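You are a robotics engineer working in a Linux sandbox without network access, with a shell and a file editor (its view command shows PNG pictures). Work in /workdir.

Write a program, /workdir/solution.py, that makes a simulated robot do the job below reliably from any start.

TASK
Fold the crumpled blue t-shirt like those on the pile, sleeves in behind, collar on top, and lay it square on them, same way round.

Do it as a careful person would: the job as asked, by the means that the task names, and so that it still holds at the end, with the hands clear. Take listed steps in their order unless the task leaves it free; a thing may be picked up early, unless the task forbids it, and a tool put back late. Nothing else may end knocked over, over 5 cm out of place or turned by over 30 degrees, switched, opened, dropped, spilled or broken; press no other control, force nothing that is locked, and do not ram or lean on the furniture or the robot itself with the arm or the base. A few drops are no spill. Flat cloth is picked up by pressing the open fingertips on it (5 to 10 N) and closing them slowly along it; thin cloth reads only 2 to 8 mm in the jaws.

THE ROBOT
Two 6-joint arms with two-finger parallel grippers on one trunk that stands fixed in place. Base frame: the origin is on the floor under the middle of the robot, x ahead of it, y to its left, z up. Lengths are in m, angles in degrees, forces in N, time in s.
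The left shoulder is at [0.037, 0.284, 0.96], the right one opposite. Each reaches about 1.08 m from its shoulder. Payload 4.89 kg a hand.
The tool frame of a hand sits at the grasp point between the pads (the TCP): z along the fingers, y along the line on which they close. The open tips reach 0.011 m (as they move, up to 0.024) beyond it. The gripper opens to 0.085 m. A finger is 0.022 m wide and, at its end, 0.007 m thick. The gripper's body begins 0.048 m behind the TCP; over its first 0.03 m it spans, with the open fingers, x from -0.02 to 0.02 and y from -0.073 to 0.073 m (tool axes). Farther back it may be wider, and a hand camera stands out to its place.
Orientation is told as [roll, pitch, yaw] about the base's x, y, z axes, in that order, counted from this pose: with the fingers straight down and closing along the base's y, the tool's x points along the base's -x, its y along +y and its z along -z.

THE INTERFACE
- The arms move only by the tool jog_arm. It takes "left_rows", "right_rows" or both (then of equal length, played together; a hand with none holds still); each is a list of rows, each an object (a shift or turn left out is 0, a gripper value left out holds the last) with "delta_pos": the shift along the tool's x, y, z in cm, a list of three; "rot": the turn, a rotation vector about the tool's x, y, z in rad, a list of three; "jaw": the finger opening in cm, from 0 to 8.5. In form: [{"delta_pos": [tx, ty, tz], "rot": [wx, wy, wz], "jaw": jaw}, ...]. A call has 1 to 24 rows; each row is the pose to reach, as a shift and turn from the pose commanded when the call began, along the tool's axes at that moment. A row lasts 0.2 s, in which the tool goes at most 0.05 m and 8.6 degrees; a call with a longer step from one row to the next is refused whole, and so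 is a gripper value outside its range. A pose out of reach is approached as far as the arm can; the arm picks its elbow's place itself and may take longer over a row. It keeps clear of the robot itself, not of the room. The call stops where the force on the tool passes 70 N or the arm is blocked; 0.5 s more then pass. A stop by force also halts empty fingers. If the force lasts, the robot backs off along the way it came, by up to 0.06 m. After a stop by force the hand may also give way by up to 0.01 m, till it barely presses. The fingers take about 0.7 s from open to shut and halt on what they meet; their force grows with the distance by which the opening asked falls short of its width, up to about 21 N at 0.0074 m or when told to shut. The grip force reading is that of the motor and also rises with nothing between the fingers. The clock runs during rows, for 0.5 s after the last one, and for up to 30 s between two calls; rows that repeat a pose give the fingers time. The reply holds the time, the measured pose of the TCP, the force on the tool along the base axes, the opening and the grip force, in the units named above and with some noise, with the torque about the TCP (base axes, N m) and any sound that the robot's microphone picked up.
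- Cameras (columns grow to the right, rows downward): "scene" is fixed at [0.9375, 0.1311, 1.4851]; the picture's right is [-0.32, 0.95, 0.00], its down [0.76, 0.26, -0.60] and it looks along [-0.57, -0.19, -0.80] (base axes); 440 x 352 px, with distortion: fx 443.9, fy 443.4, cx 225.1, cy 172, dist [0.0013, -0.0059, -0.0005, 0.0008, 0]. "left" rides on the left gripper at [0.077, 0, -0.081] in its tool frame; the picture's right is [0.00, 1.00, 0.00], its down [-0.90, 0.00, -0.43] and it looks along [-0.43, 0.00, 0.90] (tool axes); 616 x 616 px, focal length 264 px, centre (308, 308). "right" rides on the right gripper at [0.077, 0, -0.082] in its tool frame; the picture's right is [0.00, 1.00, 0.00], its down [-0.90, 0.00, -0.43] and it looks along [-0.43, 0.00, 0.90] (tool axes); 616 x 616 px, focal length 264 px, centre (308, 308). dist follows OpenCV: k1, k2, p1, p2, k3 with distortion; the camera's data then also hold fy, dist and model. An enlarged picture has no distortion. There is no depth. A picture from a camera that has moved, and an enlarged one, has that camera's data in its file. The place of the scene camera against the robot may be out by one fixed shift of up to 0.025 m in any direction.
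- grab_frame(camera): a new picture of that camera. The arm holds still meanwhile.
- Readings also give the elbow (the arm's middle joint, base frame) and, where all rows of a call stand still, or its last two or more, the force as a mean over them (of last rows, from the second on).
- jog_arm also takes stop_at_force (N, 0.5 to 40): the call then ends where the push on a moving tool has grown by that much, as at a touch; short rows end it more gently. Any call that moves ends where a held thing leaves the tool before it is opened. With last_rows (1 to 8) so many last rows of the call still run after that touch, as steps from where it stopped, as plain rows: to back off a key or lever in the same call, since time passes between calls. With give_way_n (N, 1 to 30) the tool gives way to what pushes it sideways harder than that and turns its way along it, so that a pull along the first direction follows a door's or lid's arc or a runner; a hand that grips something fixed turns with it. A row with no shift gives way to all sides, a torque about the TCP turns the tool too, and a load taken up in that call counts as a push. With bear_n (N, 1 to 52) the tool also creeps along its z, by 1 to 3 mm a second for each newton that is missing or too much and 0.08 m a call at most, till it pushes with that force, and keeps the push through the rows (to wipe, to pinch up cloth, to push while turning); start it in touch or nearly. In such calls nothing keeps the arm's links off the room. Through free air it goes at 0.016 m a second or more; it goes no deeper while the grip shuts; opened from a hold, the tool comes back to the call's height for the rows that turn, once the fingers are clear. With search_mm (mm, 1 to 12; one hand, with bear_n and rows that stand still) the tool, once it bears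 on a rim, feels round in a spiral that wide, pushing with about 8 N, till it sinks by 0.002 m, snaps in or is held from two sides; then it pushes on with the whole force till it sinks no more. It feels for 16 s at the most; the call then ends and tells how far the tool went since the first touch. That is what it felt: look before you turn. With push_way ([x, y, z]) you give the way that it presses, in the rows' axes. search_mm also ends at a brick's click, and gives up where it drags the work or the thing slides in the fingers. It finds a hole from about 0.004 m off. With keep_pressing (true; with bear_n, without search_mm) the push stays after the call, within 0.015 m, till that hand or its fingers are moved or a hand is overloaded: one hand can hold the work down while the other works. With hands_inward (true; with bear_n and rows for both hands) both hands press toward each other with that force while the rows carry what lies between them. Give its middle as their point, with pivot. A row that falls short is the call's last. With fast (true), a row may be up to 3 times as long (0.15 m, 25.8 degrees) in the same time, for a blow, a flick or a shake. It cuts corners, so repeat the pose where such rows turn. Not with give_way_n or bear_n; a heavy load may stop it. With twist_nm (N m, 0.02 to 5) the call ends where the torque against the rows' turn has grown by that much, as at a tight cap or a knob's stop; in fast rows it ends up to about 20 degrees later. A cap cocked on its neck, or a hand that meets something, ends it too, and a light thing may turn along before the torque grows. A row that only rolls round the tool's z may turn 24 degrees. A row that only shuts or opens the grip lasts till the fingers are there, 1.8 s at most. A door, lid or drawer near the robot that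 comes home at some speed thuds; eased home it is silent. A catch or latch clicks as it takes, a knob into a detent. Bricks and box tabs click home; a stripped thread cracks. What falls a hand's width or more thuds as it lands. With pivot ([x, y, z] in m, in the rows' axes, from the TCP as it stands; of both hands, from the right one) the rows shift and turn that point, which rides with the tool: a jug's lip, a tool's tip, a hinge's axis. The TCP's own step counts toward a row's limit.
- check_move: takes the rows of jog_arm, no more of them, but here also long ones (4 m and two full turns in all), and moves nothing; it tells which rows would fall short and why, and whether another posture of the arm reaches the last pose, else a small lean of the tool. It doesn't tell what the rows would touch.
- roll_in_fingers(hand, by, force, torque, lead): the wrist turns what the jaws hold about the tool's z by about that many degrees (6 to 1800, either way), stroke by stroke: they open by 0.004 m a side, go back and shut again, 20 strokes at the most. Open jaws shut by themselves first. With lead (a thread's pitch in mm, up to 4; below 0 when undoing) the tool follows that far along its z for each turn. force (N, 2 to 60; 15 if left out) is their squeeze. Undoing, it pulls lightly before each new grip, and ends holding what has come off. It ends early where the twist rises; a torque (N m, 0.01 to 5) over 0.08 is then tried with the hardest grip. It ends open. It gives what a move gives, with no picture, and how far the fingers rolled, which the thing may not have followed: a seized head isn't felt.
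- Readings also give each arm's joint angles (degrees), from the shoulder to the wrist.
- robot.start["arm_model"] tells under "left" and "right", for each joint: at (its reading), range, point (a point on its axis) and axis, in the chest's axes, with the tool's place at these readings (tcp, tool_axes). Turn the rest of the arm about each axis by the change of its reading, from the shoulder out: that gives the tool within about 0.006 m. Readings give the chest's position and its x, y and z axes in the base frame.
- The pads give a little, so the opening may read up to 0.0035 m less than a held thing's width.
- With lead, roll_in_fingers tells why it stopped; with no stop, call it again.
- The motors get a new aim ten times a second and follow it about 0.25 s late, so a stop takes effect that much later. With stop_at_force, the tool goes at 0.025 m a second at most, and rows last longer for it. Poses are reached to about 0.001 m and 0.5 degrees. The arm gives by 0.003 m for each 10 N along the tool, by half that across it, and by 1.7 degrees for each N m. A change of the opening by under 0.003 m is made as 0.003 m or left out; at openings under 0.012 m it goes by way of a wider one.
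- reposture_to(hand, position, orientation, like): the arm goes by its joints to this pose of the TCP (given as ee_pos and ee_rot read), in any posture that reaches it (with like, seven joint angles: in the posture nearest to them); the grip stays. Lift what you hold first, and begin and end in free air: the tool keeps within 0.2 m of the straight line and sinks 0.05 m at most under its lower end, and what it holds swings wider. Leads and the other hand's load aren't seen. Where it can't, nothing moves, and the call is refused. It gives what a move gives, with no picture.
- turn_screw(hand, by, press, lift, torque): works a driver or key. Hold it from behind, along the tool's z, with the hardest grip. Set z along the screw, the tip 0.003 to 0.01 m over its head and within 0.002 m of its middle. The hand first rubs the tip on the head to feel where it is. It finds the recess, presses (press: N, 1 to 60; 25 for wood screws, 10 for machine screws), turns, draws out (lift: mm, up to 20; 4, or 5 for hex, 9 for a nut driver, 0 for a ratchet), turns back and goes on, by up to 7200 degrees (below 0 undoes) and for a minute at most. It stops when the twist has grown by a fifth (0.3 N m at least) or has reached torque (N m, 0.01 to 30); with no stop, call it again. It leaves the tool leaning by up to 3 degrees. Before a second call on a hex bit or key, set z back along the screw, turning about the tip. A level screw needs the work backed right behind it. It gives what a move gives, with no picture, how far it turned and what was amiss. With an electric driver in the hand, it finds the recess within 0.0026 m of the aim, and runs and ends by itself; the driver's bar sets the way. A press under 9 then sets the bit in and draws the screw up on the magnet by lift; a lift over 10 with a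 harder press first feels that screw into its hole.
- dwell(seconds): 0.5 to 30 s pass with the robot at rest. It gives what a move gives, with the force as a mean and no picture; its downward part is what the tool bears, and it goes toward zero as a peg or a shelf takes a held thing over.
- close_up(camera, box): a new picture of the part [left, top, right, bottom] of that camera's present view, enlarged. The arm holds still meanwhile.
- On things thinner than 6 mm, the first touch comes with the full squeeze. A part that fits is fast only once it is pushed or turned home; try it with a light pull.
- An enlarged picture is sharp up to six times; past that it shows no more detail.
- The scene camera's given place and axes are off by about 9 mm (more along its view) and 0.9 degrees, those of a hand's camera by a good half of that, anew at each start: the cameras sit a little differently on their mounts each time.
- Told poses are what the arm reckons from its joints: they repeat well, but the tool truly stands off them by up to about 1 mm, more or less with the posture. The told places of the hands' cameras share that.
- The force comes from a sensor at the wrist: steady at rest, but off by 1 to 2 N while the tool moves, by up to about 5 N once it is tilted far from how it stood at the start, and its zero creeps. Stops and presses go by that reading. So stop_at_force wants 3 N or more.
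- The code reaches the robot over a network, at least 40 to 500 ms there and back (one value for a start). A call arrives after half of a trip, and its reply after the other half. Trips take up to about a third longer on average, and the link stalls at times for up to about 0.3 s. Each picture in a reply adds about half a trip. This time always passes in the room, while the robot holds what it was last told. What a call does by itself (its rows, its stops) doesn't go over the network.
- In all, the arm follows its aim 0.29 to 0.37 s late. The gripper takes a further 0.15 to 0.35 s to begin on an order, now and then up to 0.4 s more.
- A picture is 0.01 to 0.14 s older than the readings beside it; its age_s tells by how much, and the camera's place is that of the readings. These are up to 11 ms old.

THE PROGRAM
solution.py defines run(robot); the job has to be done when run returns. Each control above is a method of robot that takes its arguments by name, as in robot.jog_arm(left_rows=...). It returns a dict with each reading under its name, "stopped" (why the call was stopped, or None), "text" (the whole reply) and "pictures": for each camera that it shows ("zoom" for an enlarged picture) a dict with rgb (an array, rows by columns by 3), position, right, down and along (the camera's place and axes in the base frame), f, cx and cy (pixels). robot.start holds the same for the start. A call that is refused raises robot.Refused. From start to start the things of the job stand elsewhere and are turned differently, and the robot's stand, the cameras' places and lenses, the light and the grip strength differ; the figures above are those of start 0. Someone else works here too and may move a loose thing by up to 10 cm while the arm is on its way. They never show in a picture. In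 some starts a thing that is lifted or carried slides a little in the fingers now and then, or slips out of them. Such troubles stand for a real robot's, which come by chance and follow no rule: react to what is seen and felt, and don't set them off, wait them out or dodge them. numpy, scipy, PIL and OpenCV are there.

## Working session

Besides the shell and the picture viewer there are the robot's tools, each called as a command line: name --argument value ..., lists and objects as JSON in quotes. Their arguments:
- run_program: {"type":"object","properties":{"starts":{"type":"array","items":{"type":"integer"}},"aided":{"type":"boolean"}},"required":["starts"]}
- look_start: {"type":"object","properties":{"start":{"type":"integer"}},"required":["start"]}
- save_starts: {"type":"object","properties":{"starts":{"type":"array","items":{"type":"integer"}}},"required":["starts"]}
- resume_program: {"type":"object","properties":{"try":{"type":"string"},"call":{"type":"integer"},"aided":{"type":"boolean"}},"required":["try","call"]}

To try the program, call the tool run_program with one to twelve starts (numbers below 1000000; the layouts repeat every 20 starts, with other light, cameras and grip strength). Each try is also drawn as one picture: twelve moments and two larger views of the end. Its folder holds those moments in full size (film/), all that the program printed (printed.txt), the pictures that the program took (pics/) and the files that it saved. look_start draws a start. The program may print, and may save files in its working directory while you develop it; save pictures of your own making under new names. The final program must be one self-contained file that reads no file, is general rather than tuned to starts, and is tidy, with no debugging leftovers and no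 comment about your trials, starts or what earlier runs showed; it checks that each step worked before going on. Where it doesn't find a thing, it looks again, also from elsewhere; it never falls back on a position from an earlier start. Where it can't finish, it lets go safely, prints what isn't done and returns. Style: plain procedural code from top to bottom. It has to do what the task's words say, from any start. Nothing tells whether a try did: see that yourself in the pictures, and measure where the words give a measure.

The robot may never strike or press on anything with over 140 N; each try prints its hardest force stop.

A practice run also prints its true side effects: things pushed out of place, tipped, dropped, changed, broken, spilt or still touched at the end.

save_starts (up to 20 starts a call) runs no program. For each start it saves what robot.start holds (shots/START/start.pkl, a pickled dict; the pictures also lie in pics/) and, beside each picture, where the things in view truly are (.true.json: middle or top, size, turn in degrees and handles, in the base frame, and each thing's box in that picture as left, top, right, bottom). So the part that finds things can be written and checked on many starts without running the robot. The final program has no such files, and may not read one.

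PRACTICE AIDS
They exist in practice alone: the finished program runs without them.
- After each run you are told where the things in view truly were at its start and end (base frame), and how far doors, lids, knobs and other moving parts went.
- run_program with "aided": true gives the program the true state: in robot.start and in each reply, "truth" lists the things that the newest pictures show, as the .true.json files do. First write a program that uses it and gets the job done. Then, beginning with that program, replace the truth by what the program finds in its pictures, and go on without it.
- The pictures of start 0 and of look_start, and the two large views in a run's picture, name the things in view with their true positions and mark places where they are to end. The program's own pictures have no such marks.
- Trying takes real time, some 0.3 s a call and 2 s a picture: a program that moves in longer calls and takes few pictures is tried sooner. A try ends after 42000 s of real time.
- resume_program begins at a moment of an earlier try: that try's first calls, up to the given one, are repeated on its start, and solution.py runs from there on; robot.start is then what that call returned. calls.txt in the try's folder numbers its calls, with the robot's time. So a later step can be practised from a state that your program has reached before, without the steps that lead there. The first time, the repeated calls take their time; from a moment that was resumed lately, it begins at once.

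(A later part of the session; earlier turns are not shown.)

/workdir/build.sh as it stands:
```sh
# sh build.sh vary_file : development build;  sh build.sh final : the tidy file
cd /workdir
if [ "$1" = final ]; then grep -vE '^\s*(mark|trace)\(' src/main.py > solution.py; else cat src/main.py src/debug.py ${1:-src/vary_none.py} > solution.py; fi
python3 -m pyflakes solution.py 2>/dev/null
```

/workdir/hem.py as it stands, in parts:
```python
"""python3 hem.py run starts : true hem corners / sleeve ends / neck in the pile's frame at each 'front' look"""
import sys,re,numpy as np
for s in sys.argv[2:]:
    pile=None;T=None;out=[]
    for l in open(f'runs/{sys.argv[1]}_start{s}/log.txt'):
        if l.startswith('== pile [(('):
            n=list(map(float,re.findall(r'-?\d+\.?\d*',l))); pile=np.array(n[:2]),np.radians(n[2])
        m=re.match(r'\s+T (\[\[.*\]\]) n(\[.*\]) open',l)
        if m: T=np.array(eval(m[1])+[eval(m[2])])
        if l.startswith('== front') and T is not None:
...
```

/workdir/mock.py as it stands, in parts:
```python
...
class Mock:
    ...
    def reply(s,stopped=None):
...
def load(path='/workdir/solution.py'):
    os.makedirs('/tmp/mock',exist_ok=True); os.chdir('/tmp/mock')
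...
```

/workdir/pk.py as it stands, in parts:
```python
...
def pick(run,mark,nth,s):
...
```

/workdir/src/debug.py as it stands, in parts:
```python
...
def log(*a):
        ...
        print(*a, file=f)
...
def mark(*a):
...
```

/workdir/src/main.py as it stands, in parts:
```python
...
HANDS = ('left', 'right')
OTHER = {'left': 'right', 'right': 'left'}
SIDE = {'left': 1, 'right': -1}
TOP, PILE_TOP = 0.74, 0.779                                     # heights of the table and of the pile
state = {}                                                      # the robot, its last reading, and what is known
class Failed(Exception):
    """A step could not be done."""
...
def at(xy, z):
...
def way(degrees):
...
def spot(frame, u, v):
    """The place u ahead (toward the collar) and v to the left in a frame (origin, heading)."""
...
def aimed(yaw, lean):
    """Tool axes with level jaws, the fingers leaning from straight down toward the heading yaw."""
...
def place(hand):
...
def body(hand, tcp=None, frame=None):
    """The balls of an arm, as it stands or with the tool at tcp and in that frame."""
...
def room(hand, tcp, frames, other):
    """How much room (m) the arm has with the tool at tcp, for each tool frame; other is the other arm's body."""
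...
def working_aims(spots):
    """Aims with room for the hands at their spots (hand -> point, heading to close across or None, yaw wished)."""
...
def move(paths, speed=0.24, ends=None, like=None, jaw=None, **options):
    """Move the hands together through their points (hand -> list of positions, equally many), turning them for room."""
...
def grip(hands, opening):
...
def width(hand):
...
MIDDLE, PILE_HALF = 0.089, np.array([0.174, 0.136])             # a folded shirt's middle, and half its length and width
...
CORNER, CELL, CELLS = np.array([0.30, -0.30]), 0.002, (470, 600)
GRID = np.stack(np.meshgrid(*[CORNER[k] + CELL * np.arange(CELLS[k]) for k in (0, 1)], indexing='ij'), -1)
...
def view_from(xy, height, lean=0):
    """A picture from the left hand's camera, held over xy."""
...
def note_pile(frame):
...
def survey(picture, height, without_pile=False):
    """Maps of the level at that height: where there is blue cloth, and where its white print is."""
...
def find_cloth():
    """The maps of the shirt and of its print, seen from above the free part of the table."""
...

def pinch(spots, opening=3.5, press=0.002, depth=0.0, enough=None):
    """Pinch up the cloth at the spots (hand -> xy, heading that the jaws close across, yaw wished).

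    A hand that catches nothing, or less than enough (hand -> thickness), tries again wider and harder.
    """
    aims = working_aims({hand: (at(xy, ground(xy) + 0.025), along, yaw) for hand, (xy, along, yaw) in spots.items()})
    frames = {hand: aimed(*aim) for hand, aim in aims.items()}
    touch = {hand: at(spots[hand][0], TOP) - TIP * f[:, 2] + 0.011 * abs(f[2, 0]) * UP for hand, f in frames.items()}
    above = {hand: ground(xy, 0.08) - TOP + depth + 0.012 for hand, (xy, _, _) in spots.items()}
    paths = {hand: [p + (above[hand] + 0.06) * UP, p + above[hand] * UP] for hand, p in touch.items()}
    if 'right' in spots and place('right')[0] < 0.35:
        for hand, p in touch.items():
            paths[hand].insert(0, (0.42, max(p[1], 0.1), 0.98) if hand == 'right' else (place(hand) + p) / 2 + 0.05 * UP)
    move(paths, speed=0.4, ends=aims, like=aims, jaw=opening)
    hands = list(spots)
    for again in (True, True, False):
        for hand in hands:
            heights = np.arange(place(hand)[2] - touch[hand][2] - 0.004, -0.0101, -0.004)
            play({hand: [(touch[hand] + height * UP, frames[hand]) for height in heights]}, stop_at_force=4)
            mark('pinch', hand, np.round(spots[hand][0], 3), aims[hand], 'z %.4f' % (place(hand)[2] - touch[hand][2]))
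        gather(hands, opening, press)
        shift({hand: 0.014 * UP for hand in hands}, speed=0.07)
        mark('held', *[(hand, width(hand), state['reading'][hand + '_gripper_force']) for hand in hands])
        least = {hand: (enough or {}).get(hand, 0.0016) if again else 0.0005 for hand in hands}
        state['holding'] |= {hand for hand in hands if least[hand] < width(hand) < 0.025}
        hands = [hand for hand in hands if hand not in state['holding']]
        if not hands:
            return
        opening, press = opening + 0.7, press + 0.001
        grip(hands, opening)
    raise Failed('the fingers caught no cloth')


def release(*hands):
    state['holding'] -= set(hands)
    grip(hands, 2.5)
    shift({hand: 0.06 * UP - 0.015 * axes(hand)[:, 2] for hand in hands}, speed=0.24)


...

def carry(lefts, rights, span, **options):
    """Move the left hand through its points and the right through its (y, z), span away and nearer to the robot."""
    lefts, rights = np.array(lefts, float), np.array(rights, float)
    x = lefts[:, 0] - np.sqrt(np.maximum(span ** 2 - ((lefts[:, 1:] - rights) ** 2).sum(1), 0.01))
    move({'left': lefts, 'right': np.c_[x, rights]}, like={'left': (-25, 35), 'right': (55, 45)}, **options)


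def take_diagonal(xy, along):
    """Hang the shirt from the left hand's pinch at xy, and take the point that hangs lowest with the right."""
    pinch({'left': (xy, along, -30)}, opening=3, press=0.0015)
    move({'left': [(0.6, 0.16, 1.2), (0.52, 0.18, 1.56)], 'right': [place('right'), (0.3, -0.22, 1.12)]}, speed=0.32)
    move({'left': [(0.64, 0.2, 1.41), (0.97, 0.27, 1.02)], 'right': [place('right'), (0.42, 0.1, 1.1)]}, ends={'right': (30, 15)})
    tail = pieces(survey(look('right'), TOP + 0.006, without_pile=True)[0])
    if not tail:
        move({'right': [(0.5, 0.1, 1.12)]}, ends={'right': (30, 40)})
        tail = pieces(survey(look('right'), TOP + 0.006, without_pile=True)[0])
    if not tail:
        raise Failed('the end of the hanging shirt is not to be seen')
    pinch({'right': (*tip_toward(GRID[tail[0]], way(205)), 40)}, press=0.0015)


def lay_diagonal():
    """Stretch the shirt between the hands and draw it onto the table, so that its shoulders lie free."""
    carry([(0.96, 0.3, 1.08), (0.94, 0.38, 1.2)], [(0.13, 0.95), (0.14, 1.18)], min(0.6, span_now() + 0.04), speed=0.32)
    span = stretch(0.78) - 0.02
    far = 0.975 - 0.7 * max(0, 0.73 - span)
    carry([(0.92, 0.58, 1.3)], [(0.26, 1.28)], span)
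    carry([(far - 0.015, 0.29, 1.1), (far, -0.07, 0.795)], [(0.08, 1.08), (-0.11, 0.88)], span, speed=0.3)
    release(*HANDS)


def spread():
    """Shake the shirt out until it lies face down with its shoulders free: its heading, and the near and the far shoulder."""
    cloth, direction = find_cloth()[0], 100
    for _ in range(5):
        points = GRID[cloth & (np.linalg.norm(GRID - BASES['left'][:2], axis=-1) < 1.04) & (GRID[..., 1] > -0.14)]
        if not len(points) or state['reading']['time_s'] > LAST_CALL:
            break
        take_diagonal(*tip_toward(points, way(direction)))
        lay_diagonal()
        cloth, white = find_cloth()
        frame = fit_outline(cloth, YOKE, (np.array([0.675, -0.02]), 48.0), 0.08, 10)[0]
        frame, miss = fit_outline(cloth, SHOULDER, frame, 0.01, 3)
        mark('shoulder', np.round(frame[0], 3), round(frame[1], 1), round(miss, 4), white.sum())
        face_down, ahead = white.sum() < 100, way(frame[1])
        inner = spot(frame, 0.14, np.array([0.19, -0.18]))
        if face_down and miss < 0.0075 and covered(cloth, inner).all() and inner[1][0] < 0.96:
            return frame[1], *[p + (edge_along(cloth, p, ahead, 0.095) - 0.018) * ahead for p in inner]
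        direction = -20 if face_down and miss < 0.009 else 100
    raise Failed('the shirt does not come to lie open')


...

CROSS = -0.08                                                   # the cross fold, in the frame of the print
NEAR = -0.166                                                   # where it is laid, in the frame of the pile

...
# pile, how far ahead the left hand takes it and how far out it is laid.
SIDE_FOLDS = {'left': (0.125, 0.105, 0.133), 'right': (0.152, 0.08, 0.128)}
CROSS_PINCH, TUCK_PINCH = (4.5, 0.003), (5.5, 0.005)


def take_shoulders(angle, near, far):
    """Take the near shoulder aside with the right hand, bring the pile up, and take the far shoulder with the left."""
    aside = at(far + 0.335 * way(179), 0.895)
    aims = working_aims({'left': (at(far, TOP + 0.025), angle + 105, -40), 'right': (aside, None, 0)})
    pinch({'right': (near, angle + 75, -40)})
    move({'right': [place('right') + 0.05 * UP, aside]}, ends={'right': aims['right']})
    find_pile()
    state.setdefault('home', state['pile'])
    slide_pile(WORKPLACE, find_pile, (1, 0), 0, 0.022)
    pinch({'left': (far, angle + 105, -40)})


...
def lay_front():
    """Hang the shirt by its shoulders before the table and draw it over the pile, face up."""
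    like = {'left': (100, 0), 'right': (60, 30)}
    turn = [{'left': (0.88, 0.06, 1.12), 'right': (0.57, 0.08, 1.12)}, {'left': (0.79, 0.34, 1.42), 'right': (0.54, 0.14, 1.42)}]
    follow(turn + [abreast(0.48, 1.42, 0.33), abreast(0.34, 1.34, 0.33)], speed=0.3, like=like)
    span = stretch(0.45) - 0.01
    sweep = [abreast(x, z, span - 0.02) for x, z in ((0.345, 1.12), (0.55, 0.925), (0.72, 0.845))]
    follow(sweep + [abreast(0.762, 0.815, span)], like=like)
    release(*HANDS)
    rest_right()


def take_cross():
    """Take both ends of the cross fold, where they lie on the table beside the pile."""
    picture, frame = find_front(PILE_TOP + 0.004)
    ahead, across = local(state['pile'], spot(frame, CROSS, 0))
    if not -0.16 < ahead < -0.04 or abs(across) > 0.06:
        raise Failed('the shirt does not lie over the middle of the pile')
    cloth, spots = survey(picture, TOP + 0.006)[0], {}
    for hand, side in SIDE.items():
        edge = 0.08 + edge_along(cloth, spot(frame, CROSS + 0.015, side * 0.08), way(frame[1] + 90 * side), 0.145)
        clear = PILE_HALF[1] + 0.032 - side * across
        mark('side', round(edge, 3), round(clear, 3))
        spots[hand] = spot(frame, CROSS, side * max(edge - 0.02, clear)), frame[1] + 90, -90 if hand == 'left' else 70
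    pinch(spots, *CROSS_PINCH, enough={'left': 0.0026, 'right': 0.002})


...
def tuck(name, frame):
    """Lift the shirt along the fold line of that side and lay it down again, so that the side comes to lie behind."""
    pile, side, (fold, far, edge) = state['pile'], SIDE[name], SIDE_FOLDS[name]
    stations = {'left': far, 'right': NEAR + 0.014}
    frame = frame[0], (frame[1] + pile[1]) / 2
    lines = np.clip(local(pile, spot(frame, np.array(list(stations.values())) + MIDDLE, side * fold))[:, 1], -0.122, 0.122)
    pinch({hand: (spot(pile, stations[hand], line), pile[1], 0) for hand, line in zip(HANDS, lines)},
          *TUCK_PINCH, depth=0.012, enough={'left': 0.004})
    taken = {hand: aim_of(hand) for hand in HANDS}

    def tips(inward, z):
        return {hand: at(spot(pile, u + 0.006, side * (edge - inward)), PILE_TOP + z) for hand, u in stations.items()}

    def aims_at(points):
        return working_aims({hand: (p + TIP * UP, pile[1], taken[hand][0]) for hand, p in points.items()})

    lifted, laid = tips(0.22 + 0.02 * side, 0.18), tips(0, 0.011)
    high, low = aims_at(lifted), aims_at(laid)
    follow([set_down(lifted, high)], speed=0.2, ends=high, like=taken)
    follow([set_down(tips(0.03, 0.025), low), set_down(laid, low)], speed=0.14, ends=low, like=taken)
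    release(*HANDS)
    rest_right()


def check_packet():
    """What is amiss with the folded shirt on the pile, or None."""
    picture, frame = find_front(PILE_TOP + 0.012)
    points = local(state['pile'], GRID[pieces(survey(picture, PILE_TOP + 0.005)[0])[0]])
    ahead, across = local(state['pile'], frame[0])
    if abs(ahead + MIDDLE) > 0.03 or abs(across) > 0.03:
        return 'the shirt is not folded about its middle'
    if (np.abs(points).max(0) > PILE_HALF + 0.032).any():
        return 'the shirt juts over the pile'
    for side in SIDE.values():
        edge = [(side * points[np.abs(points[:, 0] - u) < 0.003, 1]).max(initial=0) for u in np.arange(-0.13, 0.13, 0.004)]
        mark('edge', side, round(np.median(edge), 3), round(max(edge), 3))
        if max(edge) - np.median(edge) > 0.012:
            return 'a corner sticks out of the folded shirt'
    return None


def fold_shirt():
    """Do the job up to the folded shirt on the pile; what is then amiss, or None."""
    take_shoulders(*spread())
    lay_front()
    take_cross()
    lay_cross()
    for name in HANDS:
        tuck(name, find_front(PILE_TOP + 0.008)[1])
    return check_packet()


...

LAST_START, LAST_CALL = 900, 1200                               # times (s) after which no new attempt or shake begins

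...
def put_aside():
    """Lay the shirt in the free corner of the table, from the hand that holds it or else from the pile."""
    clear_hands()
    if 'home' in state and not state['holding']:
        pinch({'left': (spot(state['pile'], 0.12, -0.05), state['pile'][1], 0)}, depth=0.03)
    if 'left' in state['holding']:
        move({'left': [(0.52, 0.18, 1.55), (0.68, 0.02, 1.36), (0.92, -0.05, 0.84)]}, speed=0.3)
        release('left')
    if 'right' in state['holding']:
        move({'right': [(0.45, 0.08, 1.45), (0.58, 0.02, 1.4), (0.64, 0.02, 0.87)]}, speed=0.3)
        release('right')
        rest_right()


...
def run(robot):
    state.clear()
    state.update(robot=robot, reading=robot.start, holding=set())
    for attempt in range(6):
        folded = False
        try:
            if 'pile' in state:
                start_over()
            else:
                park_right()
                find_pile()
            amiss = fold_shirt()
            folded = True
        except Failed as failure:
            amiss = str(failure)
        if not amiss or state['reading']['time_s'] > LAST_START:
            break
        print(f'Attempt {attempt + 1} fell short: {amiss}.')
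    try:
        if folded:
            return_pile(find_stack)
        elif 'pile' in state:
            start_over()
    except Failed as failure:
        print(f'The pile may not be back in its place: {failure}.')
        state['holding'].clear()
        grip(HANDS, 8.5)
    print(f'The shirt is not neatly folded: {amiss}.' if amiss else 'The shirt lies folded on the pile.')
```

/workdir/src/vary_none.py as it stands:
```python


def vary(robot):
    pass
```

```bash
cd /workdir && for s in 17 18 21 22 23 12; do echo s$s; grep -v "  T " runs/016_start$s/log.txt | python3 -c "
import sys,re
L=sys.stdin.read().split('\n')
n=0
for i,l in enumerate(L):
    if l.startswith('== front'): n+=1
    if n>=1 and l.startswith('== pinch'): print('   ',l[9:].replace('(','').replace(')',''), end=';')
    if n>=1 and l.startswith('== grip'):
        j=i-1
        while not L[j].startswith('#'): j-=1
        j-=1
        while not L[j].startswith('#'): j-=1
        print(' F',re.findall(r'F\[[^\]]*, ([-\d.]+)\] w([\d.]+)',L[j]), l[8:].replace('\'',''))
    if n>=4: break
"; done
```

```text
s17
    left [0.513 0.503] -90.0, 0.0 z -0.0004;    right [0.493 0.117] 90.0, 0.0 z -0.0014; F [('10.8', '6.1'), ('14.8', '7.1')] (left, 0.0032, 42.6, 2.7) (right, 0.0063, 3.4, 2.8)
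 F [('4.9', '3.2'), ('2.7', '10.5')] (left, 0.0032, 42.8, 4.5) (right, 0.0036, 42.7, 2.7)
    left [0.709 0.441] 0.0, 10.0 z 0.0404;    right [0.453 0.428] 20.0, 20.0 z 0.0394; F [('15.7', '8.0'), ('14.3', '7.6')] (left, 0.008, 9.9, 15.6) (right, 0.0076, 10.0, 14.0)
 F [('1.4', '12.4'), ('0.0', '12.0')] (left, 0.0048, 42.7, 1.1) (right, 0.0048, 42.6, -0.2)
    left [0.708 0.215] 0.0, 0.0 z 0.0404;    right [0.462 0.205] 0.0, 0.0 z 0.0394; F [('15.7', '6.7'), ('18.4', '7.1')] (left, 0.0067, 5.8, 15.8) (right, 0.0071, 7.6, 18.1)
 F [('1.0', '10.5'), ('1.8', '11.1')] (left, 0.0036, 43.5, 0.8) (right, 0.0036, 13.5, 2.3)
 F [('0.5', '3.6'), ('1.8', '7.1')] (left, 0.0036, 42.4, 0.7) (right, 0.0032, 36.8, 1.7)
    left [0.708 0.215] 0.0, 0.0 z 0.0385; F [('22.8', '8.0'), ('0.6', '3.2')] (left, 0.0076, 8.6, 22.8)
 F [('2.1', '11.1'), ('1.1', '3.2')] (left, 0.004, 42.5, 1.7)
    left [0.708 0.215] 0.0, 0.0 z 0.0375; F [('27.3', '5.7'), ('1.0', '3.2')] (left, 0.004, 42.6, 26.9)
s18
    left [0.476 0.486] -90.0, 0.0 z 0.0013;    right [0.511 0.093] 90.0, -10.0 z -0.0003; F [('3.8', '6.5'), ('11.3', '15.1')] (left, 0.0065, 2.4, 19.0) (right, 0.0068, 1.9, 11.2)
 F [('1.0', '11.2'), ('2.6', '10.8')] (left, 0.0036, 19.8, 1.3) (right, 0.004, 19.5, 3.4)
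    left [0.708 0.423] 0.0, 0.0 z 0.0383;    right [0.451 0.408] 20.0, 10.0 z 0.0359; F [('19.6', '7.9'), ('15.8', '8.6')] (left, 0.0079, 7.3, 19.5) (right, 0.0086, 8.6, 15.7)
 F [('2.0', '11.2'), ('2.5', '13.3')] (left, 0.005, 19.7, 1.1) (right, 0.0061, 19.7, 3.5)
    left [0.708 0.212] 0.0, 0.0 z 0.0377;    right [0.462 0.197] 0.0, 0.0 z 0.0368; F [('20.9', '8.3'), ('21.1', '15.1')] (left, 0.0083, 10.1, 20.7) (right, 0.0148, 13.0, 20.6)
 F [('1.8', '12.2'), ('1.4', '18.4')] (left, 0.005, 13.0, 2.3) (right, 0.0072, 13.3, 1.7)
 F [('1.1', '9.4'), ('1.7', '11.5')] (left, 0.005, 12.8, 1.9) (right, 0.0072, 11.6, 2.2)
s21
    left [0.56  0.535] -100.0, 0.0 z 0.0015;    right [0.524 0.161] 80.0, 0.0 z 0.0017; F [('8.2', '5.6'), ('10.1', '3.6')] (left, 0.0028, 43.2, 27.4) (right, 0.0036, 12.3, 10.5)
 F [('10.8', '2.8'), ('1.1', '8.8')] (left, 0.0028, 43.3, 24.6) (right, 0.0024, 42.5, 1.3)
    left [0.713 0.45 ] -10.0, 10.0 z 0.0402;    right [0.456 0.443] 20.0, 20.0 z 0.0400; F [('17.1', '6.8'), ('15.9', '6.8')] (left, 0.0068, 6.6, 17.2) (right, 0.0044, 43.0, 15.3)
 F [('2.0', '10.4'), ('14.7', '4.4')] (left, 0.0044, 12.5, 2.1) (right, 0.0044, 42.7, 15.2)
 F [('2.4', '8.8'), ('14.9', '4.4')] (left, 0.004, 27.7, 1.5) (right, 0.0044, 42.4, 14.9)
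    left [0.713 0.45 ] -10.0, 10.0 z 0.0388; F [('23.8', '7.6'), ('1.5', '4.4')] (left, 0.0076, 10.6, 24.0)
 F [('1.8', '12.0'), ('2.0', '4.4')] (left, 0.004, 42.7, 1.9)
    left [0.713 0.45 ] -10.0, 10.0 z 0.0365; F [('30.6', '7.6'), ('1.6', '4.4')] (left, 0.0056, 42.6, 30.6)
    left [0.712 0.23 ] 0.0, 0.0 z 0.0404;    right [0.465 0.218] 0.0, 0.0 z 0.0397; F [('18.4', '7.6'), ('17.5', '7.6')] (left, 0.0076, 7.6, 18.2) (right, 0.0076, 9.8, 17.7)
 F [('1.0', '12.0'), ('1.9', '11.6')] (left, 0.004, 7.1, 0.7) (right, 0.0044, 13.7, 1.8)
 F [('0.9', '8.0'), ('1.1', '9.2')] (left, 0.0032, 29.5, 0.3) (right, 0.0036, 42.6, 1.7)
    left [0.712 0.23 ] 0.0, 0.0 z 0.0385; F [('24.5', '6.4'), ('0.4', '3.6')] (left, 0.0064, 9.3, 24.6)
 F [('0.9', '10.8'), ('0.8', '3.6')] (left, 0.004, 42.4, 1.0)
    left [0.712 0.23 ] 0.0, 0.0 z 0.0389; F [('25.4', '8.4'), ('0.4', '3.6')] (left, 0.0084, 12.0, 25.8)
 F [('1.2', '12.4'), ('0.6', '3.6')] (left, 0.0048, 43.1, 1.0)
s22
    left [0.485 0.49 ] -90.0, 0.0 z 0.0011;    right [0.514 0.116] 90.0, 0.0 z 0.0026; F [('13.5', '6.4'), ('9.7', '6.4')] (left, 0.0064, 4.7, 13.4) (right, 0.0064, 15.6, 10.0)
 F [('1.9', '10.4'), ('0.1', '11.2')] (left, 0.0032, 34.8, 1.7) (right, 0.0052, 34.4, 0.6)
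    left [0.716 0.415] 0.0, -10.0 z 0.0376;    right [0.459 0.402] 10.0, 10.0 z 0.0374; F [('18.3', '8.0'), ('16.0', '8.4')] (left, 0.008, 11.1, 18.5) (right, 0.0084, 14.6, 15.9)
 F [('2.0', '12.0'), ('1.6', '13.2')] (left, 0.006, 21.1, 0.9) (right, 0.006, 23.0, 2.6)
    left [0.716 0.216] 0.0, 0.0 z 0.0372;    right [0.469 0.206] 0.0, 0.0 z 0.0369; F [('19.6', '6.4'), ('22.3', '8.4')] (left, 0.0048, 34.5, 19.4) (right, 0.0084, 10.9, 22.2)
 F [('20.1', '4.8'), ('1.4', '12.8')] (left, 0.0048, 34.0, 20.2) (right, 0.0052, 34.9, 2.0)
s23
    left [0.48  0.489] -90.0, 0.0 z 0.0008;    right [0.504 0.109] 90.0, 0.0 z 0.0020; F [('2.1', '6.2'), ('11.6', '8.2')] (left, 0.0035, 19.9, 3.5) (right, 0.0082, 6.7, 11.7)
 F [('6.5', '3.5'), ('1.7', '12.9')] (left, 0.0035, 19.9, 2.2) (right, 0.007, 6.7, 1.9)
 F [('3.5', '3.5'), ('1.7', '11.7')] (left, 0.0035, 19.6, 0.2) (right, 0.0062, 15.6, 2.5)
    left [0.712 0.418] 0.0, 0.0 z 0.0376;    right [0.455 0.401] 20.0, 10.0 z 0.0376; F [('18.0', '8.2'), ('17.7', '9.0')] (left, 0.0082, 9.1, 18.1) (right, 0.009, 9.8, 17.6)
 F [('0.5', '12.5'), ('2.1', '13.7')] (left, 0.0062, 6.7, 1.1) (right, 0.0066, 8.7, 1.4)
 F [('0.7', '10.5'), ('2.1', '10.9')] (left, 0.0047, 19.4, 0.5) (right, 0.0066, 9.8, 3.2)
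    left [0.713 0.22 ] 0.0, 0.0 z 0.0369;    right [0.467 0.203] 0.0, 0.0 z 0.0373; F [('19.7', '9.7'), ('19.9', '9.0')] (left, 0.0066, 14.0, 20.2) (right, 0.009, 7.8, 19.5)
 F [('0.8', '11.7'), ('1.3', '12.5')] (left, 0.0059, 13.3, 2.0) (right, 0.0059, 6.0, 1.9)
 F [('0.8', '10.5'), ('1.4', '10.1')] (left, 0.0059, 10.0, 1.5) (right, 0.0047, 19.6, 1.2)
s12
    left [0.511 0.504] -90.0, 0.0 z 0.0009;    right [0.511 0.107] 90.0, -10.0 z 0.0003; F [('4.5', '5.9'), ('11.4', '5.3')] (left, 0.0059, 4.2, 31.0) (right, 0.0053, 9.0, 9.7)
 F [('2.9', '9.5'), ('2.4', '8.7')] (left, 0.0039, 39.9, 2.9) (right, 0.0036, 24.5, 2.6)
    left [0.704 0.427] 0.0, 10.0 z 0.0400;    right [0.447 0.415] 10.0, 20.0 z 0.0405; F [('16.1', '7.3'), ('13.1', '4.8')] (left, 0.0073, 17.5, 16.1) (right, 0.0048, 8.0, 13.3)
 F [('16.7', '7.3'), ('2.2', '8.7')] (left, 0.0073, 17.9, 16.9) (right, 0.0031, 40.3, 2.6)
    left [0.725 0.28 ] 0.0, 0.0 z 0.0437; F [('6.3', '3.6'), ('0.1', '40.0')] (left, 0.0036, 4.4, 6.4)
 F [('1.3', '6.7'), ('0.1', '40.0')] (left, 0.0025, 35.6, 1.7)
    left [0.574 0.161] -70.0, 0.0 z 0.0027; F [('5.1', '5.3'), ('0.4', '40.0')] (left, 0.0, 28.8, 4.8)
    left [0.574 0.161] -70.0, 0.0 z 0.0029; F [('9.8', '5.9'), ('0.1', '40.0')] (left, 0.002, 39.8, 9.5)
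    right [0.528 0.134] 20.0, 0.0 z 0.0072; F [('-0.7', '2.0'), ('7.2', '5.9')] (right, 0.0059, 11.8, 7.4)
 F [('-0.4', '2.0'), ('1.3', '10.4')] (right, 0.0045, 13.0, 1.7)
 F [('-0.3', '2.0'), ('1.0', '9.2')] (right, 0.0031, 39.7, 1.7)
    left [0.645 0.216] -80.0, 0.0 z 0.0032; F [('4.9', '4.5'), ('-0.6', '25.2')] (left, 0.002, 39.7, 5.0)
```

```bash
cd /workdir && awk '/== span/{c++} c==1' runs/016_start16/log.txt | head -14 | cut -c1-230; echo; for s in 12 13 14 15 17 18 19 20 21 22 23; do awk '/== span/{c++} c==1' runs/016_start$s/log.txt | sed -n '5p;7p;9p;11p' | sed -E 's/.*\], (\[[^]]*\])\] n.*/\1/' | tr '\n' ' '; awk '/== span/{c++} c==1' runs/016_start$s/log.txt | sed -n '4p' | cut -c1-70;  done
```

```text
== span 0.749 l3:0.033 r1:0.073
#22 t=61.5 w=1565 l:[0.9197, 0.5803, 1.3006] a(-30,50) F[-0.3, 0.3, -0.4] w2.0 g43.1 r:[0.2635, 0.2593, 1.2793] a(50,40) F[1.9, -0.1, 0.4] w2.8 g26.3 
     T [[0.482, 0.421, 1.042], [0.27, 0.256, 1.209], [0.511, 0.415, 0.795], [0.945, 0.569, 1.282]] n[0.8, 0.551, 0.966] open 0.17
#23 t=65.5 w=1663 l:[0.9743, -0.0708, 0.796] a(-30,40) F[-0.8, 1.8, 0.9] w2.0 g42.6 r:[0.2509, -0.1093, 0.8808] a(50,10) F[2.7, 0.9, 0.0] w2.8 g26.8 
     T [[0.482, 0.081, 0.758], [0.254, -0.129, 0.798], [0.492, 0.323, 0.748], [0.996, -0.08, 0.773]] n[0.82, 0.19, 0.742] open 0.59
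#24 t=67.1 w=1712 l:[0.9741, -0.0708, 0.7957] a(-30,40) F[1.3, 1.2, -0.3] w24.8 g0.0 r:[0.2507, -0.1093, 0.8807] a(50,10) F[0.2, 0.8, 0.7] w24.8 g0.1 
     T [[0.502, 0.083, 0.757], [0.445, -0.134, 0.561], [0.492, 0.324, 0.748], [0.991, -0.086, 0.776]] n[0.82, 0.189, 0.742] open 0.59
#25 t=68.4 w=1746 l:[0.9659, -0.066, 0.8666] a(-30,40) F[0.8, 0.9, 0.1] w24.8 g0.7 r:[0.2489, -0.1114, 0.9556] a(50,10) F[-0.2, -0.3, -0.6] w24.8 g0.0 
     T [[0.502, 0.083, 0.757], [0.402, -0.135, 0.555], [0.492, 0.324, 0.748], [0.981, -0.08, 0.849]] n[0.82, 0.189, 0.742] open 0.59
#26 t=70.9 w=1815 l:[0.68, 0.1607, 1.2812] a(-90,11) F[0.1, -0.5, -0.6] w85.2 g0.1 r:[0.249, -0.1115, 0.9556] a(50,10) F[-0.2, 0.2, -0.2] w24.8 g0.1 
     T [[0.514, 0.08, 0.757], [0.398, -0.123, 0.55], [0.511, 0.319, 0.747], [0.801, 0.026, 0.788]] n[0.84, 0.168, 0.742] open 0.53
== picture
== shoulder [0.649 0.01 ] 42.0 0.0029 0
#27 t=74.2 w=1850 l:[0.8881, 0.103, 0.7751] a(-20,-1) F[-0.5, 0.1, 0.2] w30.0 g0.1 r:[0.249, -0.1121, 0.9558] a(50,10) F[-0.1, -0.1, 0.2] w24.8 g0.0 

[0.963, -0.077, 0.77] [0.972, -0.076, 0.76] [0.972, -0.076, 0.76] [0.972, -0.076, 0.76] #22 t=63.4 w=1776 l:[0.952, -0.07, 0.7952] a(-30,40) F[-3.5, -0.3, 0.1
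[0.989, -0.084, 0.779] [0.928, -0.139, 0.759] [0.928, -0.139, 0.759] [0.928, -0.139, 0.759] #21 t=58.4 w=1603 l:[0.97, -0.0721, 0.7962] a(-30,40) F[-3.3, 0.8, -0.
[0.995, -0.082, 0.779] [0.953, -0.128, 0.748] [0.953, -0.128, 0.748] [0.953, -0.128, 0.748] #25 t=67.3 w=1876 l:[0.9751, -0.07, 0.796] a(-30,40) F[0.9, -1.6, 1.0]
[1.002, -0.082, 0.77] [0.993, -0.11, 0.748] [0.993, -0.11, 0.748] [0.993, -0.11, 0.748] #21 t=66.9 w=1678 l:[0.9795, -0.0697, 0.7956] a(-30,40) F[-2.9, -0.9, 
[0.977, -0.077, 0.763] [0.978, -0.069, 0.769] [0.994, -0.058, 0.764] [0.995, -0.057, 0.762] #21 t=55.3 w=1396 l:[0.965, -0.0721, 0.7978] a(-30,40) F[-2.2, 0.9, -1
[0.987, -0.078, 0.773] [0.992, -0.084, 0.762] [0.992, -0.084, 0.762] [0.992, -0.084, 0.762] #27 t=79.6 w=2248 l:[0.9727, -0.0704, 0.7962] a(-30,40) F[-1.1, 0.8, -
[0.987, -0.081, 0.766] [0.974, -0.113, 0.758] [0.974, -0.113, 0.758] [0.974, -0.113, 0.758] #26 t=74.7 w=1960 l:[0.9771, -0.07, 0.7943] a(-30,40) F[-2.0, 0.4, -0.
[0.984, -0.077, 0.763] [0.992, -0.084, 0.774] [0.976, -0.075, 0.817] [0.993, -0.067, 0.755] #20 t=64.5 w=1673 l:[0.9732, -0.0715, 0.7972] a(-30,40) F[-1.5, 0.0, -
[0.994, -0.08, 0.773] [0.996, -0.076, 0.766] [0.985, -0.066, 0.843] [0.873, -0.004, 0.765] #20 t=63.0 w=1666 l:[0.9773, -0.0695, 0.7935] a(-30,40) F[-2.1, 1.1, 1
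[0.998, -0.081, 0.777] [1.005, -0.088, 0.758] [1.005, -0.088, 0.758] [1.005, -0.088, 0.758] #21 t=68.1 w=1702 l:[0.9782, -0.0698, 0.793] a(-30,40) F[-0.9, -0.7, -
[0.991, -0.081, 0.776] [1.003, -0.085, 0.759] [1.003, -0.085, 0.759] [1.003, -0.085, 0.759] #25 t=72.6 w=2000 l:[0.9745, -0.0704, 0.7942] a(-30,40) F[-0.7, 0.1, -
```

```bash
cd /workdir && cat > t20.py <<'E'
import mock, numpy as np, itertools
m=mock.load(); st=m.state
r=mock.Mock(0,None,False); st.update(robot=r,reading=r.reply(),holding=set())
def test(pile,name,far,line,NEAR=-0.172):
    m.note_pile(pile); side=m.SIDE[name]; edge=m.SIDE_FOLDS[name][2]
    stations={'left':far,'right':NEAR+0.014}
    def least(spots):
        try: a=m.working_aims(spots)
        except m.Failed: return -1,None
        b={h:m.body(h,spots[h][0],m.aimed(*a[h])) for h in a}
        return min(m.room(h,spots[h][0],m.aimed(*a[h])[None],b[m.OTHER[h]])[0] for h in a),a
    g,a=least({h:(m.at(m.spot(pile,u,line),m.PILE_TOP+0.025),pile[1],0) for h,u in stations.items()})
    if a is None: return [g]
    out=[g]
    for inward,z in ((0.22+0.02*side,0.18),(0,0.011)):
        out.append(least({h:(m.at(m.spot(pile,u+0.006,side*(edge-inward)),m.PILE_TOP+z)+m.TIP*m.UP,pile[1],a[h][0]) for h,u in stations.items()})[0])
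    return out
for name,far,line in (('right',0.095,-0.122),('right',0.105,-0.122),('left',0.105,0.085),('left',0.105,0.122)):
    print(name,far,line)
    for x in (0.59,0.6,0.612,0.634):
        print(' x',x,*[' '.join('%3d'%(1000*max(v,-.099)) for v in test((np.array([x,y]),a),name,far,line))+' |' for y in (0.308,0.33,0.352) for a in (-2,6)])
E
python3 -W ignore t20.py; python3 - <<'E'
import re,numpy as np,glob
for d in ['016_start18','016_start22','016_start23','016_start17','016_start21']:
    n=0
    for l in open(f'/workdir/runs/{d}/log.txt'):
        m=re.match(r'\s+T (\[\[.*\]\]) n(\[.*\]) open',l)
        if m: T=np.array(eval(m.group(1))); N=np.array(eval(m.group(2)))
        m=re.match(r'== pile \[\(\(\[([\d. ]+), +([\d. ]+)\]\), \(([-\d.]+)\)',l)
        if m: P=np.array([float(m.group(1)),float(m.group(2))]); a=np.radians(float(m.group(3)))
        if l.startswith('== front'):
            n+=1; R=np.array([[np.cos(a),np.sin(a)],[-np.sin(a),np.cos(a)]])
            print(d,n,l[9:26],'neck',(1000*R@(N[:2]-P)).round(),'hem',(1000*(T[:2,:2]-P)@R.T).round().tolist(),'sleeves',(1000*(T[2:,:2]-P)@R.T).round().tolist())
            if n==4: break
E
```

```text
right 0.095 -0.122
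 x 0.59  29  32  29 |  32  42  33 |  28  32  28 |  31  43  31 |  28  32  28 |  30  36  30 |
 x 0.6  29  36  29 |  32  46  32 |  28  36  28 |  31  38  31 |  28  36  28 |  30  40  30 |
 x 0.612  29  33  29 |  32  46  32 |  28  41  28 |  31  40  31 |  28  33  28 |  30  42  30 |
 x 0.634  29  42  29 |  32  46  32 |  28  41  28 |  31  40  31 |  28  43  28 |  30  39  30 |
right 0.105 -0.122
 x 0.59  39  28  39 |  42  38  42 |  38  37  38 |  41  40  41 |  38  27  38 |  40  32  40 |
 x 0.6  39  32  39 |  42  42  42 |  38  32  38 |  41  44  41 |  38  32  38 |  40  36  40 |
 x 0.612  39  37  39 |  42  46  42 |  38  37  38 |  41  39  41 |  38  37  38 |  40  42  40 |
 x 0.634  39  45  39 |  42  46  42 |  38  37  38 |  41  35  41 |  38  40  38 |  40  32  40 |
left 0.105 0.085
 x 0.59  55  38  46 |  52  41  40 |  48  35  43 |  49  40  54 |  45  39  43 |  43  39  52 |
 x 0.6  47  38  52 |  54  41  43 |  40  35  52 |  46  40  50 |  47  38  37 |  43  39  53 |
 x 0.612  41  38  42 |  35  41  47 |  43  33  44 |  49  40  52 |  49  38  33 |  47  39  47 |
 x 0.634  51  38  40 |  33  41  51 |  50  37  54 |  47  40  52 |  53  36  50 |  50  39  41 |
left 0.105 0.122
 x 0.59  46  38  46 |  43  41  40 |  35  35  43 |  41  40  54 |  38  39  43 |  57  39  52 |
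 x 0.6  45  38  52 |  46  41  43 |  45  35  52 |  47  40  50 |  35  38  37 |  52  39  53 |
 x 0.612  50  38  42 |  46  41  47 |  39  33  44 |  57  40  52 |  54  38  33 |  53  39  47 |
 x 0.634  51  38  40 |  48  41  51 |  54  37  54 |  51  40  52 |  38  36  50 |  42  39  41 |
016_start18 1 [-0.035 -0.03 ] 2 neck [220. -19.] hem [[-193.0, 154.0], [-237.0, -252.0]] sleeves [[21.0, -230.0], [48.0, 197.0]]
016_start18 2 [-0.083 -0.033] 1 neck [177. -35.] hem [[119.0, 183.0], [100.0, -252.0]] sleeves [[63.0, -263.0], [56.0, 191.0]]
016_start18 3 [-0.085  0.033] 1 neck [174.  21.] hem [[117.0, 39.0], [100.0, -196.0]] sleeves [[58.0, -204.0], [50.0, -22.0]]
016_start18 4 [-0.079  0.003] - neck [176.  -5.] hem [[121.0, 36.0], [98.0, -21.0]] sleeves [[39.0, 20.0], [53.0, -20.0]]
016_start22 1 [-0.036 -0.03 ] 1 neck [185. -54.] hem [[-222.0, 138.0], [-263.0, -235.0]] sleeves [[25.0, -257.0], [22.0, 162.0]]
016_start22 2 [-0.097 -0.044] 0 neck [152. -62.] hem [[133.0, 147.0], [105.0, -267.0]] sleeves [[35.0, -260.0], [50.0, 189.0]]
016_start22 3 [-0.098  0.037] - neck [153.  12.] hem [[148.0, 69.0], [113.0, -213.0]] sleeves [[16.0, -229.0], [28.0, -33.0]]
016_start22 4 [-0.098 -0.005] - neck [154. -15.] hem [[148.0, 68.0], [106.0, -18.0]] sleeves [[-11.0, 16.0], [27.0, -36.0]]
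016_start23 1 [-0.041 -0.032] 0 neck [200. -60.] hem [[-213.0, 151.0], [-240.0, -238.0]] sleeves [[14.0, -250.0], [75.0, 208.0]]
016_start23 2 [-0.084 -0.043] 0 neck [175. -57.] hem [[118.0, 147.0], [78.0, -253.0]] sleeves [[40.0, -316.0], [39.0, 187.0]]
016_start23 3 [-0.087  0.035] 1 neck [174.  18.] hem [[117.0, 38.0], [86.0, -200.0]] sleeves [[39.0, -264.0], [42.0, -31.0]]
016_start23 4 [-0.082 -0.009] - neck [175. -14.] hem [[117.0, 38.0], [89.0, -48.0]] sleeves [[36.0, -24.0], [38.0, -13.0]]
016_start17 1 [-0.026 -0.021] - neck [157. -80.] hem [[-200.0, 153.0], [-231.0, -236.0]] sleeves [[52.0, -262.0], [142.0, 250.0]]
016_start17 2 [-0.075 -0.024] 1 neck [187. -51.] hem [[121.0, 144.0], [48.0, -282.0]] sleeves [[40.0, -284.0], [56.0, 196.0]]
016_start17 3 [-0.084  0.027] - neck [177.  -6.] hem [[41.0, -43.0], [36.0, -249.0]] sleeves [[26.0, -248.0], [38.0, -21.0]]
016_start17 4 [-0.073 -0.022] - neck [171. -63.] hem [[43.0, -49.0], [63.0, 6.0]] sleeves [[33.0, -16.0], [40.0, -27.0]]
016_start21 1 [0.012 0.011] -7. neck [208. -37.] hem [[-208.0, 225.0], [-226.0, -155.0]] sleeves [[28.0, -270.0], [186.0, 137.0]]
016_start21 2 [-0.088 -0.023] - neck [157. -63.] hem [[137.0, 170.0], [111.0, -257.0]] sleeves [[42.0, -264.0], [71.0, 152.0]]
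016_start21 3 [-0.083  0.026] 3 neck [170.  21.] hem [[143.0, 104.0], [129.0, -213.0]] sleeves [[62.0, -215.0], [65.0, -0.0]]
016_start21 4 [-0.077 -0.017] 1 neck [173. -20.] hem [[143.0, 103.0], [128.0, -13.0]] sleeves [[67.0, -31.0], [64.0, -0.0]]
```

```bash
cd /workdir && cat src/d_exp.py; for s in 0 2 4 5 6 8 9 10 11; do echo -n "s$s: "; awk '/== front/{c++} c>=2 && c<4' runs/015_start$s/log.txt | grep -E "== (grip)" | sed -E "s/[()',]//g; s/== grip //; s/left/L/g; s/right/R/g" | awk '{printf "%s%.1f %s%.1f | ", $1,$2*1000,$5,$6*1000}'; grep -m1 "== variant" runs/015_start$s/log.txt; echo; done; python3 hem.py 015 0 2 4 5 6 8 9 10 11 | cut -c1-200
```

```text
def run(robot):
    state.update(robot=robot, reading=robot.start, n=0)
    xs = [0.5912, 0.5376, 0.5919, 0.6207, 0.5693, 0.5316, 0.6429, 0.533, 0.5365, 0.5884, 0.5279, 0.5452]
    v = int(np.argmin(np.abs(np.array(xs) - place('left')[0])))
    park()
    find_pile()
    home = state['pile']
    take_shoulders(*spread())
    lay_front()
    lay_cross(take_cross(), (-0.045, -0.075)[v // 6])
    opening, press = ((4, 0.003), (5, 0.003), (5.5, 0.005))[v % 3]
    for side in (1, -1):
        tuck(side, (0.15, 0.18)[v % 2], opening=opening, press=press)
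    find_front(PILE_TOP + 0.012)
    state['robot'].close_up(camera='left', box=[128, 0, 488, 360])
    slide_pile(home, find_stack, 50, (0, 1), 0.03)
s0: L6.4 R2.0 | L3.9 R2.0 | L3.6 R2.0 | L8.1 R3.9 | L4.5 R3.9 | L3.6 R3.9 | 
s2: L6.8 R6.5 | L7.3 R2.9 | L3.6 R4.4 | 
s4: L8.0 R3.5 | L4.5 R1.9 | L4.8 R3.5 | L3.2 R3.5 | 
s5: L8.3 R7.2 | L4.8 R4.0 | L6.4 R5.6 | L4.8 R5.6 | 
s6: L4.8 R2.1 | L3.2 R2.1 | L4.8 R4.8 | L3.2 R3.2 | 
s8: L4.5 R4.8 | L5.9 R7.3 | L3.9 R3.1 | L3.1 R3.1 | 
s9: L3.5 R2.6 | L5.8 R3.5 | L3.2 R3.5 | 
s10: L8.3 R2.5 | L4.3 R2.5 | L8.3 R7.9 | L5.8 R2.5 | L7.6 R2.5 | 
s11: L7.3 R7.3 | L7.5 R3.5 | L8.8 R6.7 | L6.5 R3.5 | 
s0 [0.591 0.341] 2.1
   hL(104,140,-12) hR(43,-242,-37) sA(55,-286,-38) sB(51,155,-35) n(180,-39,2)
   hL(68,49,2) hR(34,-221,-37) sA(45,-262,-38) sB(39,38,9) n(174,-18,2)
   hL(68,49,2) hR(-21,-148,18) sA(0,-119,11) sB(39,38,9) n(168,-22,12)
s2 [0.601 0.334] 3.0
   hL(121,148,-1) hR(82,-292,-37) sA(64,-246,-13) sB(51,150,-19) n(159,-43,2)
   hL(128,109,2) hR(81,-252,-37) sA(64,-211,-15) sB(21,-1,2) n(160,-1,2)
   hL(129,108,2) hR(-23,-112,12) sA(0,-55,5) sB(21,-2,1) n(155,-32,11)
s4 [0.6   0.336] 2.9
   hL(109,137,-25) hR(81,-275,-28) sA(42,-270,-33) sB(36,189,-32) n(173,-48,2)
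   hL(115,74,4) hR(77,-240,-27) sA(35,-233,-32) sB(48,17,1) n(174,-2,2)
   hL(116,72,4) hR(-35,-164,1) sA(-3,-91,13) sB(48,16,1) n(172,-17,2)
s5 [0.597 0.338] 2.8
   hL(131,153,-29) hR(95,-283,-37) sA(4,-321,-38) sB(41,159,-31) n(160,-47,2)
   hL(126,57,2) hR(92,-240,-37) sA(15,-306,-38) sB(34,-39,2) n(160,7,2)
   hL(126,54,2) hR(71,-67,8) sA(13,-37,1) sB(22,-13,22) n(154,-31,2)
s6 [0.601 0.347] 3.0
   hL(116,134,1) hR(90,-305,-37) sA(24,-335,-38) sB(38,152,-38) n(175,-89,2)
   hL(58,42,14) hR(86,-231,-37) sA(20,-320,-37) sB(38,64,4) n(175,-9,2)
   hL(59,41,14) hR(0,-121,8) sA(17,-93,7) sB(38,65,4) n(171,-24,2)
s8 [0.603 0.343] 2.5
   hL(126,117,13) hR(88,-327,-37) sA(36,-321,-34) sB(58,141,-12) n(171,-110,3)
   hL(124,89,2) hR(75,-259,-37) sA(25,-252,-34) sB(43,1,8) n(160,-35,2)
   hL(122,88,2) hR(-40,-174,-29) sA(-28,-101,9) sB(44,0,6) n(160,-47,2)
s9 [0.6   0.352] 2.1
   hL(139,77,8) hR(66,-307,-38) sA(37,-290,-26) sB(76,114,15) n(175,-102,4)
   hL(19,24,2) hR(47,-254,-37) sA(19,-233,-25) sB(39,-25,19) n(168,-36,10)
   hL(19,24,2) hR(-36,-67,2) sA(-30,-59,17) sB(38,-31,12) n(159,-42,2)
s10 [0.599 0.337] 2.7
   hL(88,126,6) hR(61,-235,-37) sA(82,-259,-34) sB(62,153,-30) n(176,-70,7)
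   hL(78,63,18) hR(54,-187,-37) sA(71,-209,-32) sB(30,8,3) n(178,-17,2)
   hL(72,57,13) hR(-13,-156,-27) sA(28,-117,16) sB(30,8,3) n(170,-36,2)
s11 [0.6   0.341] 2.6
   hL(118,123,2) hR(57,-235,-37) sA(72,-275,-34) sB(41,124,20) n(175,-46,2)
   hL(124,83,5) hR(50,-183,-37) sA(66,-216,-36) sB(8,-18,4) n(170,16,2)
   hL(129,65,5) hR(89,-39,3) sA(43,35,13) sB(8,-18,4) n(170,-13,2)
```

```bash
cd /workdir && python3 - <<'E'
s=open('src/main.py').read()
def rep(a,b):
    global s
    assert s.count(a)==1,(a,s.count(a))
    s=s.replace(a,b)
rep('''def pinch(spots, opening=3.5, press=0.002, depth=0.0, enough=None):
    """Pinch up the cloth at the spots (hand -> xy, heading that the jaws close across, yaw wished).

    A hand that catches nothing, or less than enough (hand -> thickness), tries again wider and harder.
    """''','''def pinch(spots, opening=3.5, press=0.002, depth=0.0, enough=0.0016):
    """Pinch up the cloth at the spots (hand -> xy, heading that the jaws close across, yaw wished).

    The cloth may lie depth high. A hand whose catch is not thick enough tries again, wider and harder.
    """''')
rep('''        least = {hand: (enough or {}).get(hand, 0.0016) if again else 0.0005 for hand in hands}
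        state['holding'] |= {hand for hand in hands if least[hand] < width(hand) < 0.025}
''','''        state['holding'] |= {hand for hand in hands if least < width(hand) < 0.025}
''')
rep("    for again in (True, True, False):\n","    for least in (enough, 0.0016, 0.0005):\n")
rep("opening, press = opening + 0.7, press + 0.001","opening, press = opening + 0.6, press + 0.0005")
rep('''def release(*hands):
    state['holding'] -= set(hands)
    grip(hands, 2.5)
''','''def release(hands, opening):
    state['holding'] -= set(hands)
    grip(hands, opening)
''')
rep('''    move({'left': [(0.6, 0.16, 1.2), (0.52, 0.18, 1.56)], 'right': [place('right'), (0.3, -0.22, 1.12)]}, speed=0.32)
    move({'left': [(0.64, 0.2, 1.41), (0.97, 0.27, 1.02)], 'right': [place('right'), (0.42, 0.1, 1.1)]}, ends={'right': (30, 15)})
''','''    move({'left': [(0.6, 0.16, 1.2), (0.48, 0.18, 1.56)], 'right': [place('right'), (0.3, -0.22, 1.12)]}, speed=0.32)
    drag = [(0.58, 0.2, 1.41), (0.85, 0.25, 1.18), (1.1, 0.29, 1.1), (0.97, 0.27, 1.02)]
    move({'left': drag, 'right': [place('right')] * 2 + [(0.42, 0.1, 1.1)] * 2}, ends={'right': (30, 15)})
''')
rep('''[(0.08, 1.08), (-0.11, 0.88)], span, speed=0.3)
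    release(*HANDS)''','''[(0.08, 1.08), (-0.11, 0.88)], span, speed=0.3)
    release(HANDS, 8.5)''')
rep('''def spread():
    """Shake the shirt out until it lies face down with its shoulders free: its heading, and the near and the far shoulder."""
    cloth, direction = find_cloth()[0], 100
''','''def spread(direction):
    """Shake the shirt out, first by its tip in that direction, until it lies face down with its shoulders free.

    Gives its heading, and the near and the far shoulder.
    """
    cloth = find_cloth()[0]
''')
rep('''        face_down, ahead = white.sum() < 100, way(frame[1])
        inner = spot(frame, 0.14, np.array([0.19, -0.18]))
        if face_down and miss < 0.0075 and''','''        ahead, inner = way(frame[1]), spot(frame, 0.14, np.array([0.19, -0.18]))
        if white.sum() < 100 and miss < 0.0065 and''')
rep("        direction = -20 if face_down and miss < 0.009 else 100\n","        direction = TOWARD_PILE\n")
rep('''def carry(lefts''','''TOWARD_PILE, TOWARD_ROBOT = 100, 175                            # headings


def carry(lefts''')
rep('''CROSS = -0.08                                                   #''','''CROSS = -0.085                                                  #''')
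rep("NEAR = -0.166 ","NEAR = -0.171 ")
rep("{'left': (0.125, 0.105, 0.133), 'right': (0.152, 0.08, 0.128)}\nCROSS_PINCH, TUCK_PINCH = (4.5, 0.003), (5.5, 0.005)\n","{'left': (0.125, 0.097, 0.133), 'right': (0.152, 0.087, 0.128)}\n")
rep("    pinch(spots, *CROSS_PINCH, enough={'left': 0.0026, 'right': 0.002})","    pinch(spots, opening=4.5, press=0.003, enough=0.0025)")
rep("          *TUCK_PINCH, depth=0.012, enough={'left': 0.004})","          opening=6.5, press=0.004, depth=0.012, enough=0.0025)")
rep('''    pinch({'left': (far, angle + 105, -40)})
''','''    cloth = survey(view_from(far + (-0.1, 0.08), 1.18), TOP + 0.006, without_pile=True)[0]
    rim = GRID[np.abs(CELL * ndimage.distance_transform_edt(cloth) - 0.017) < CELL]
    gaps = np.linalg.norm(rim - far, axis=1)
    if gaps.min(initial=1) > 0.06:
        raise Failed('the far shoulder has slid away')
    mark('far', np.round(far, 3), np.round(rim[gaps.argmin()] - far, 3))
    pinch({'left': (rim[gaps.argmin()], angle + 105, -40)})
''')
rep('''like=like)
    release(*HANDS)''','''like=like)
    release(HANDS, 5)''')
s=s.replace("release(*HANDS)","release(HANDS, 2.5)")
rep("release('left')","release(['left'], 8.5)")
rep("release('right')","release(['right'], 8.5)")
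rep('''def fold_shirt():
    """Do the job up to the folded shirt on the pile; what is then amiss, or None."""
    take_shoulders(*spread())''','''def fold_shirt(direction):
    """Do the job up to the folded shirt on the pile; what is then amiss, or None."""
    take_shoulders(*spread(direction))''')
rep("amiss = fold_shirt()","amiss = fold_shirt(TOWARD_ROBOT if attempt else TOWARD_PILE)")
rep("LAST_START, LAST_CALL = 900, 1200 ","LAST_START, LAST_CALL = 620, 880  ")
rep("if (np.abs(points).max(0) > PILE_HALF + 0.032).any():","if (np.abs(points).max(0) > PILE_HALF + (0.042, 0.035)).any():")
open('src/main.py','w').write(s)
E
sh build.sh; cat > t21.py <<'E'
import mock,numpy as np,json,cv2,re,pk,os
from scipy import ndimage
from PIL import Image
os.chdir('/workdir')
def pic(f):
    j=json.load(open(f[:-4]+'.json')); d={k:np.array(j[k]) if isinstance(j[k],list) else j[k] for k in j}; d['rgb']=np.array(Image.open(f).convert('RGB')); return d
fs={s:'/workdir/'+pk.pick('016','pile',2,s) for s in (12,13,14,15,17,18,19,20,21,22,23)}
m=mock.load()
for s,f in fs.items():
    L=open(f'/workdir/runs/016_start{s}/log.txt').read()
    far=np.array([float(x) for x in re.findall(r'== pinch left \[([^\]]*)\]',L)[1].split()])
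    m.CLEAR_ROWS=400
    cloth=m.survey(pic(f),0.746)[0]
    rim=m.GRID[np.abs(m.CELL*ndimage.distance_transform_edt(cloth)-0.017)<m.CELL]; g=np.linalg.norm(rim-far,axis=1)
    print(s,far,(rim[g.argmin()]-far).round(3))
E
python3 -W ignore t21.py
```

```text
12 [0.942 0.039] [-0.01  -0.009]
13 [0.916 0.006] [-0.022 -0.024]
14 [ 0.903 -0.009] [-0.015 -0.019]
15 [0.942 0.034] [-0.018 -0.032]
17 [ 0.93  -0.009] [-0.004 -0.001]
18 [0.96  0.028] [-0.006 -0.008]
19 [0.933 0.002] [-0.019 -0.024]
20 [0.955 0.005] [-0.007 -0.007]
21 [ 0.936 -0.035] [-0.008 -0.001]
22 [0.97  0.029] [-0.006 -0.003]
23 [0.965 0.031] [-0.005 -0.005]
```

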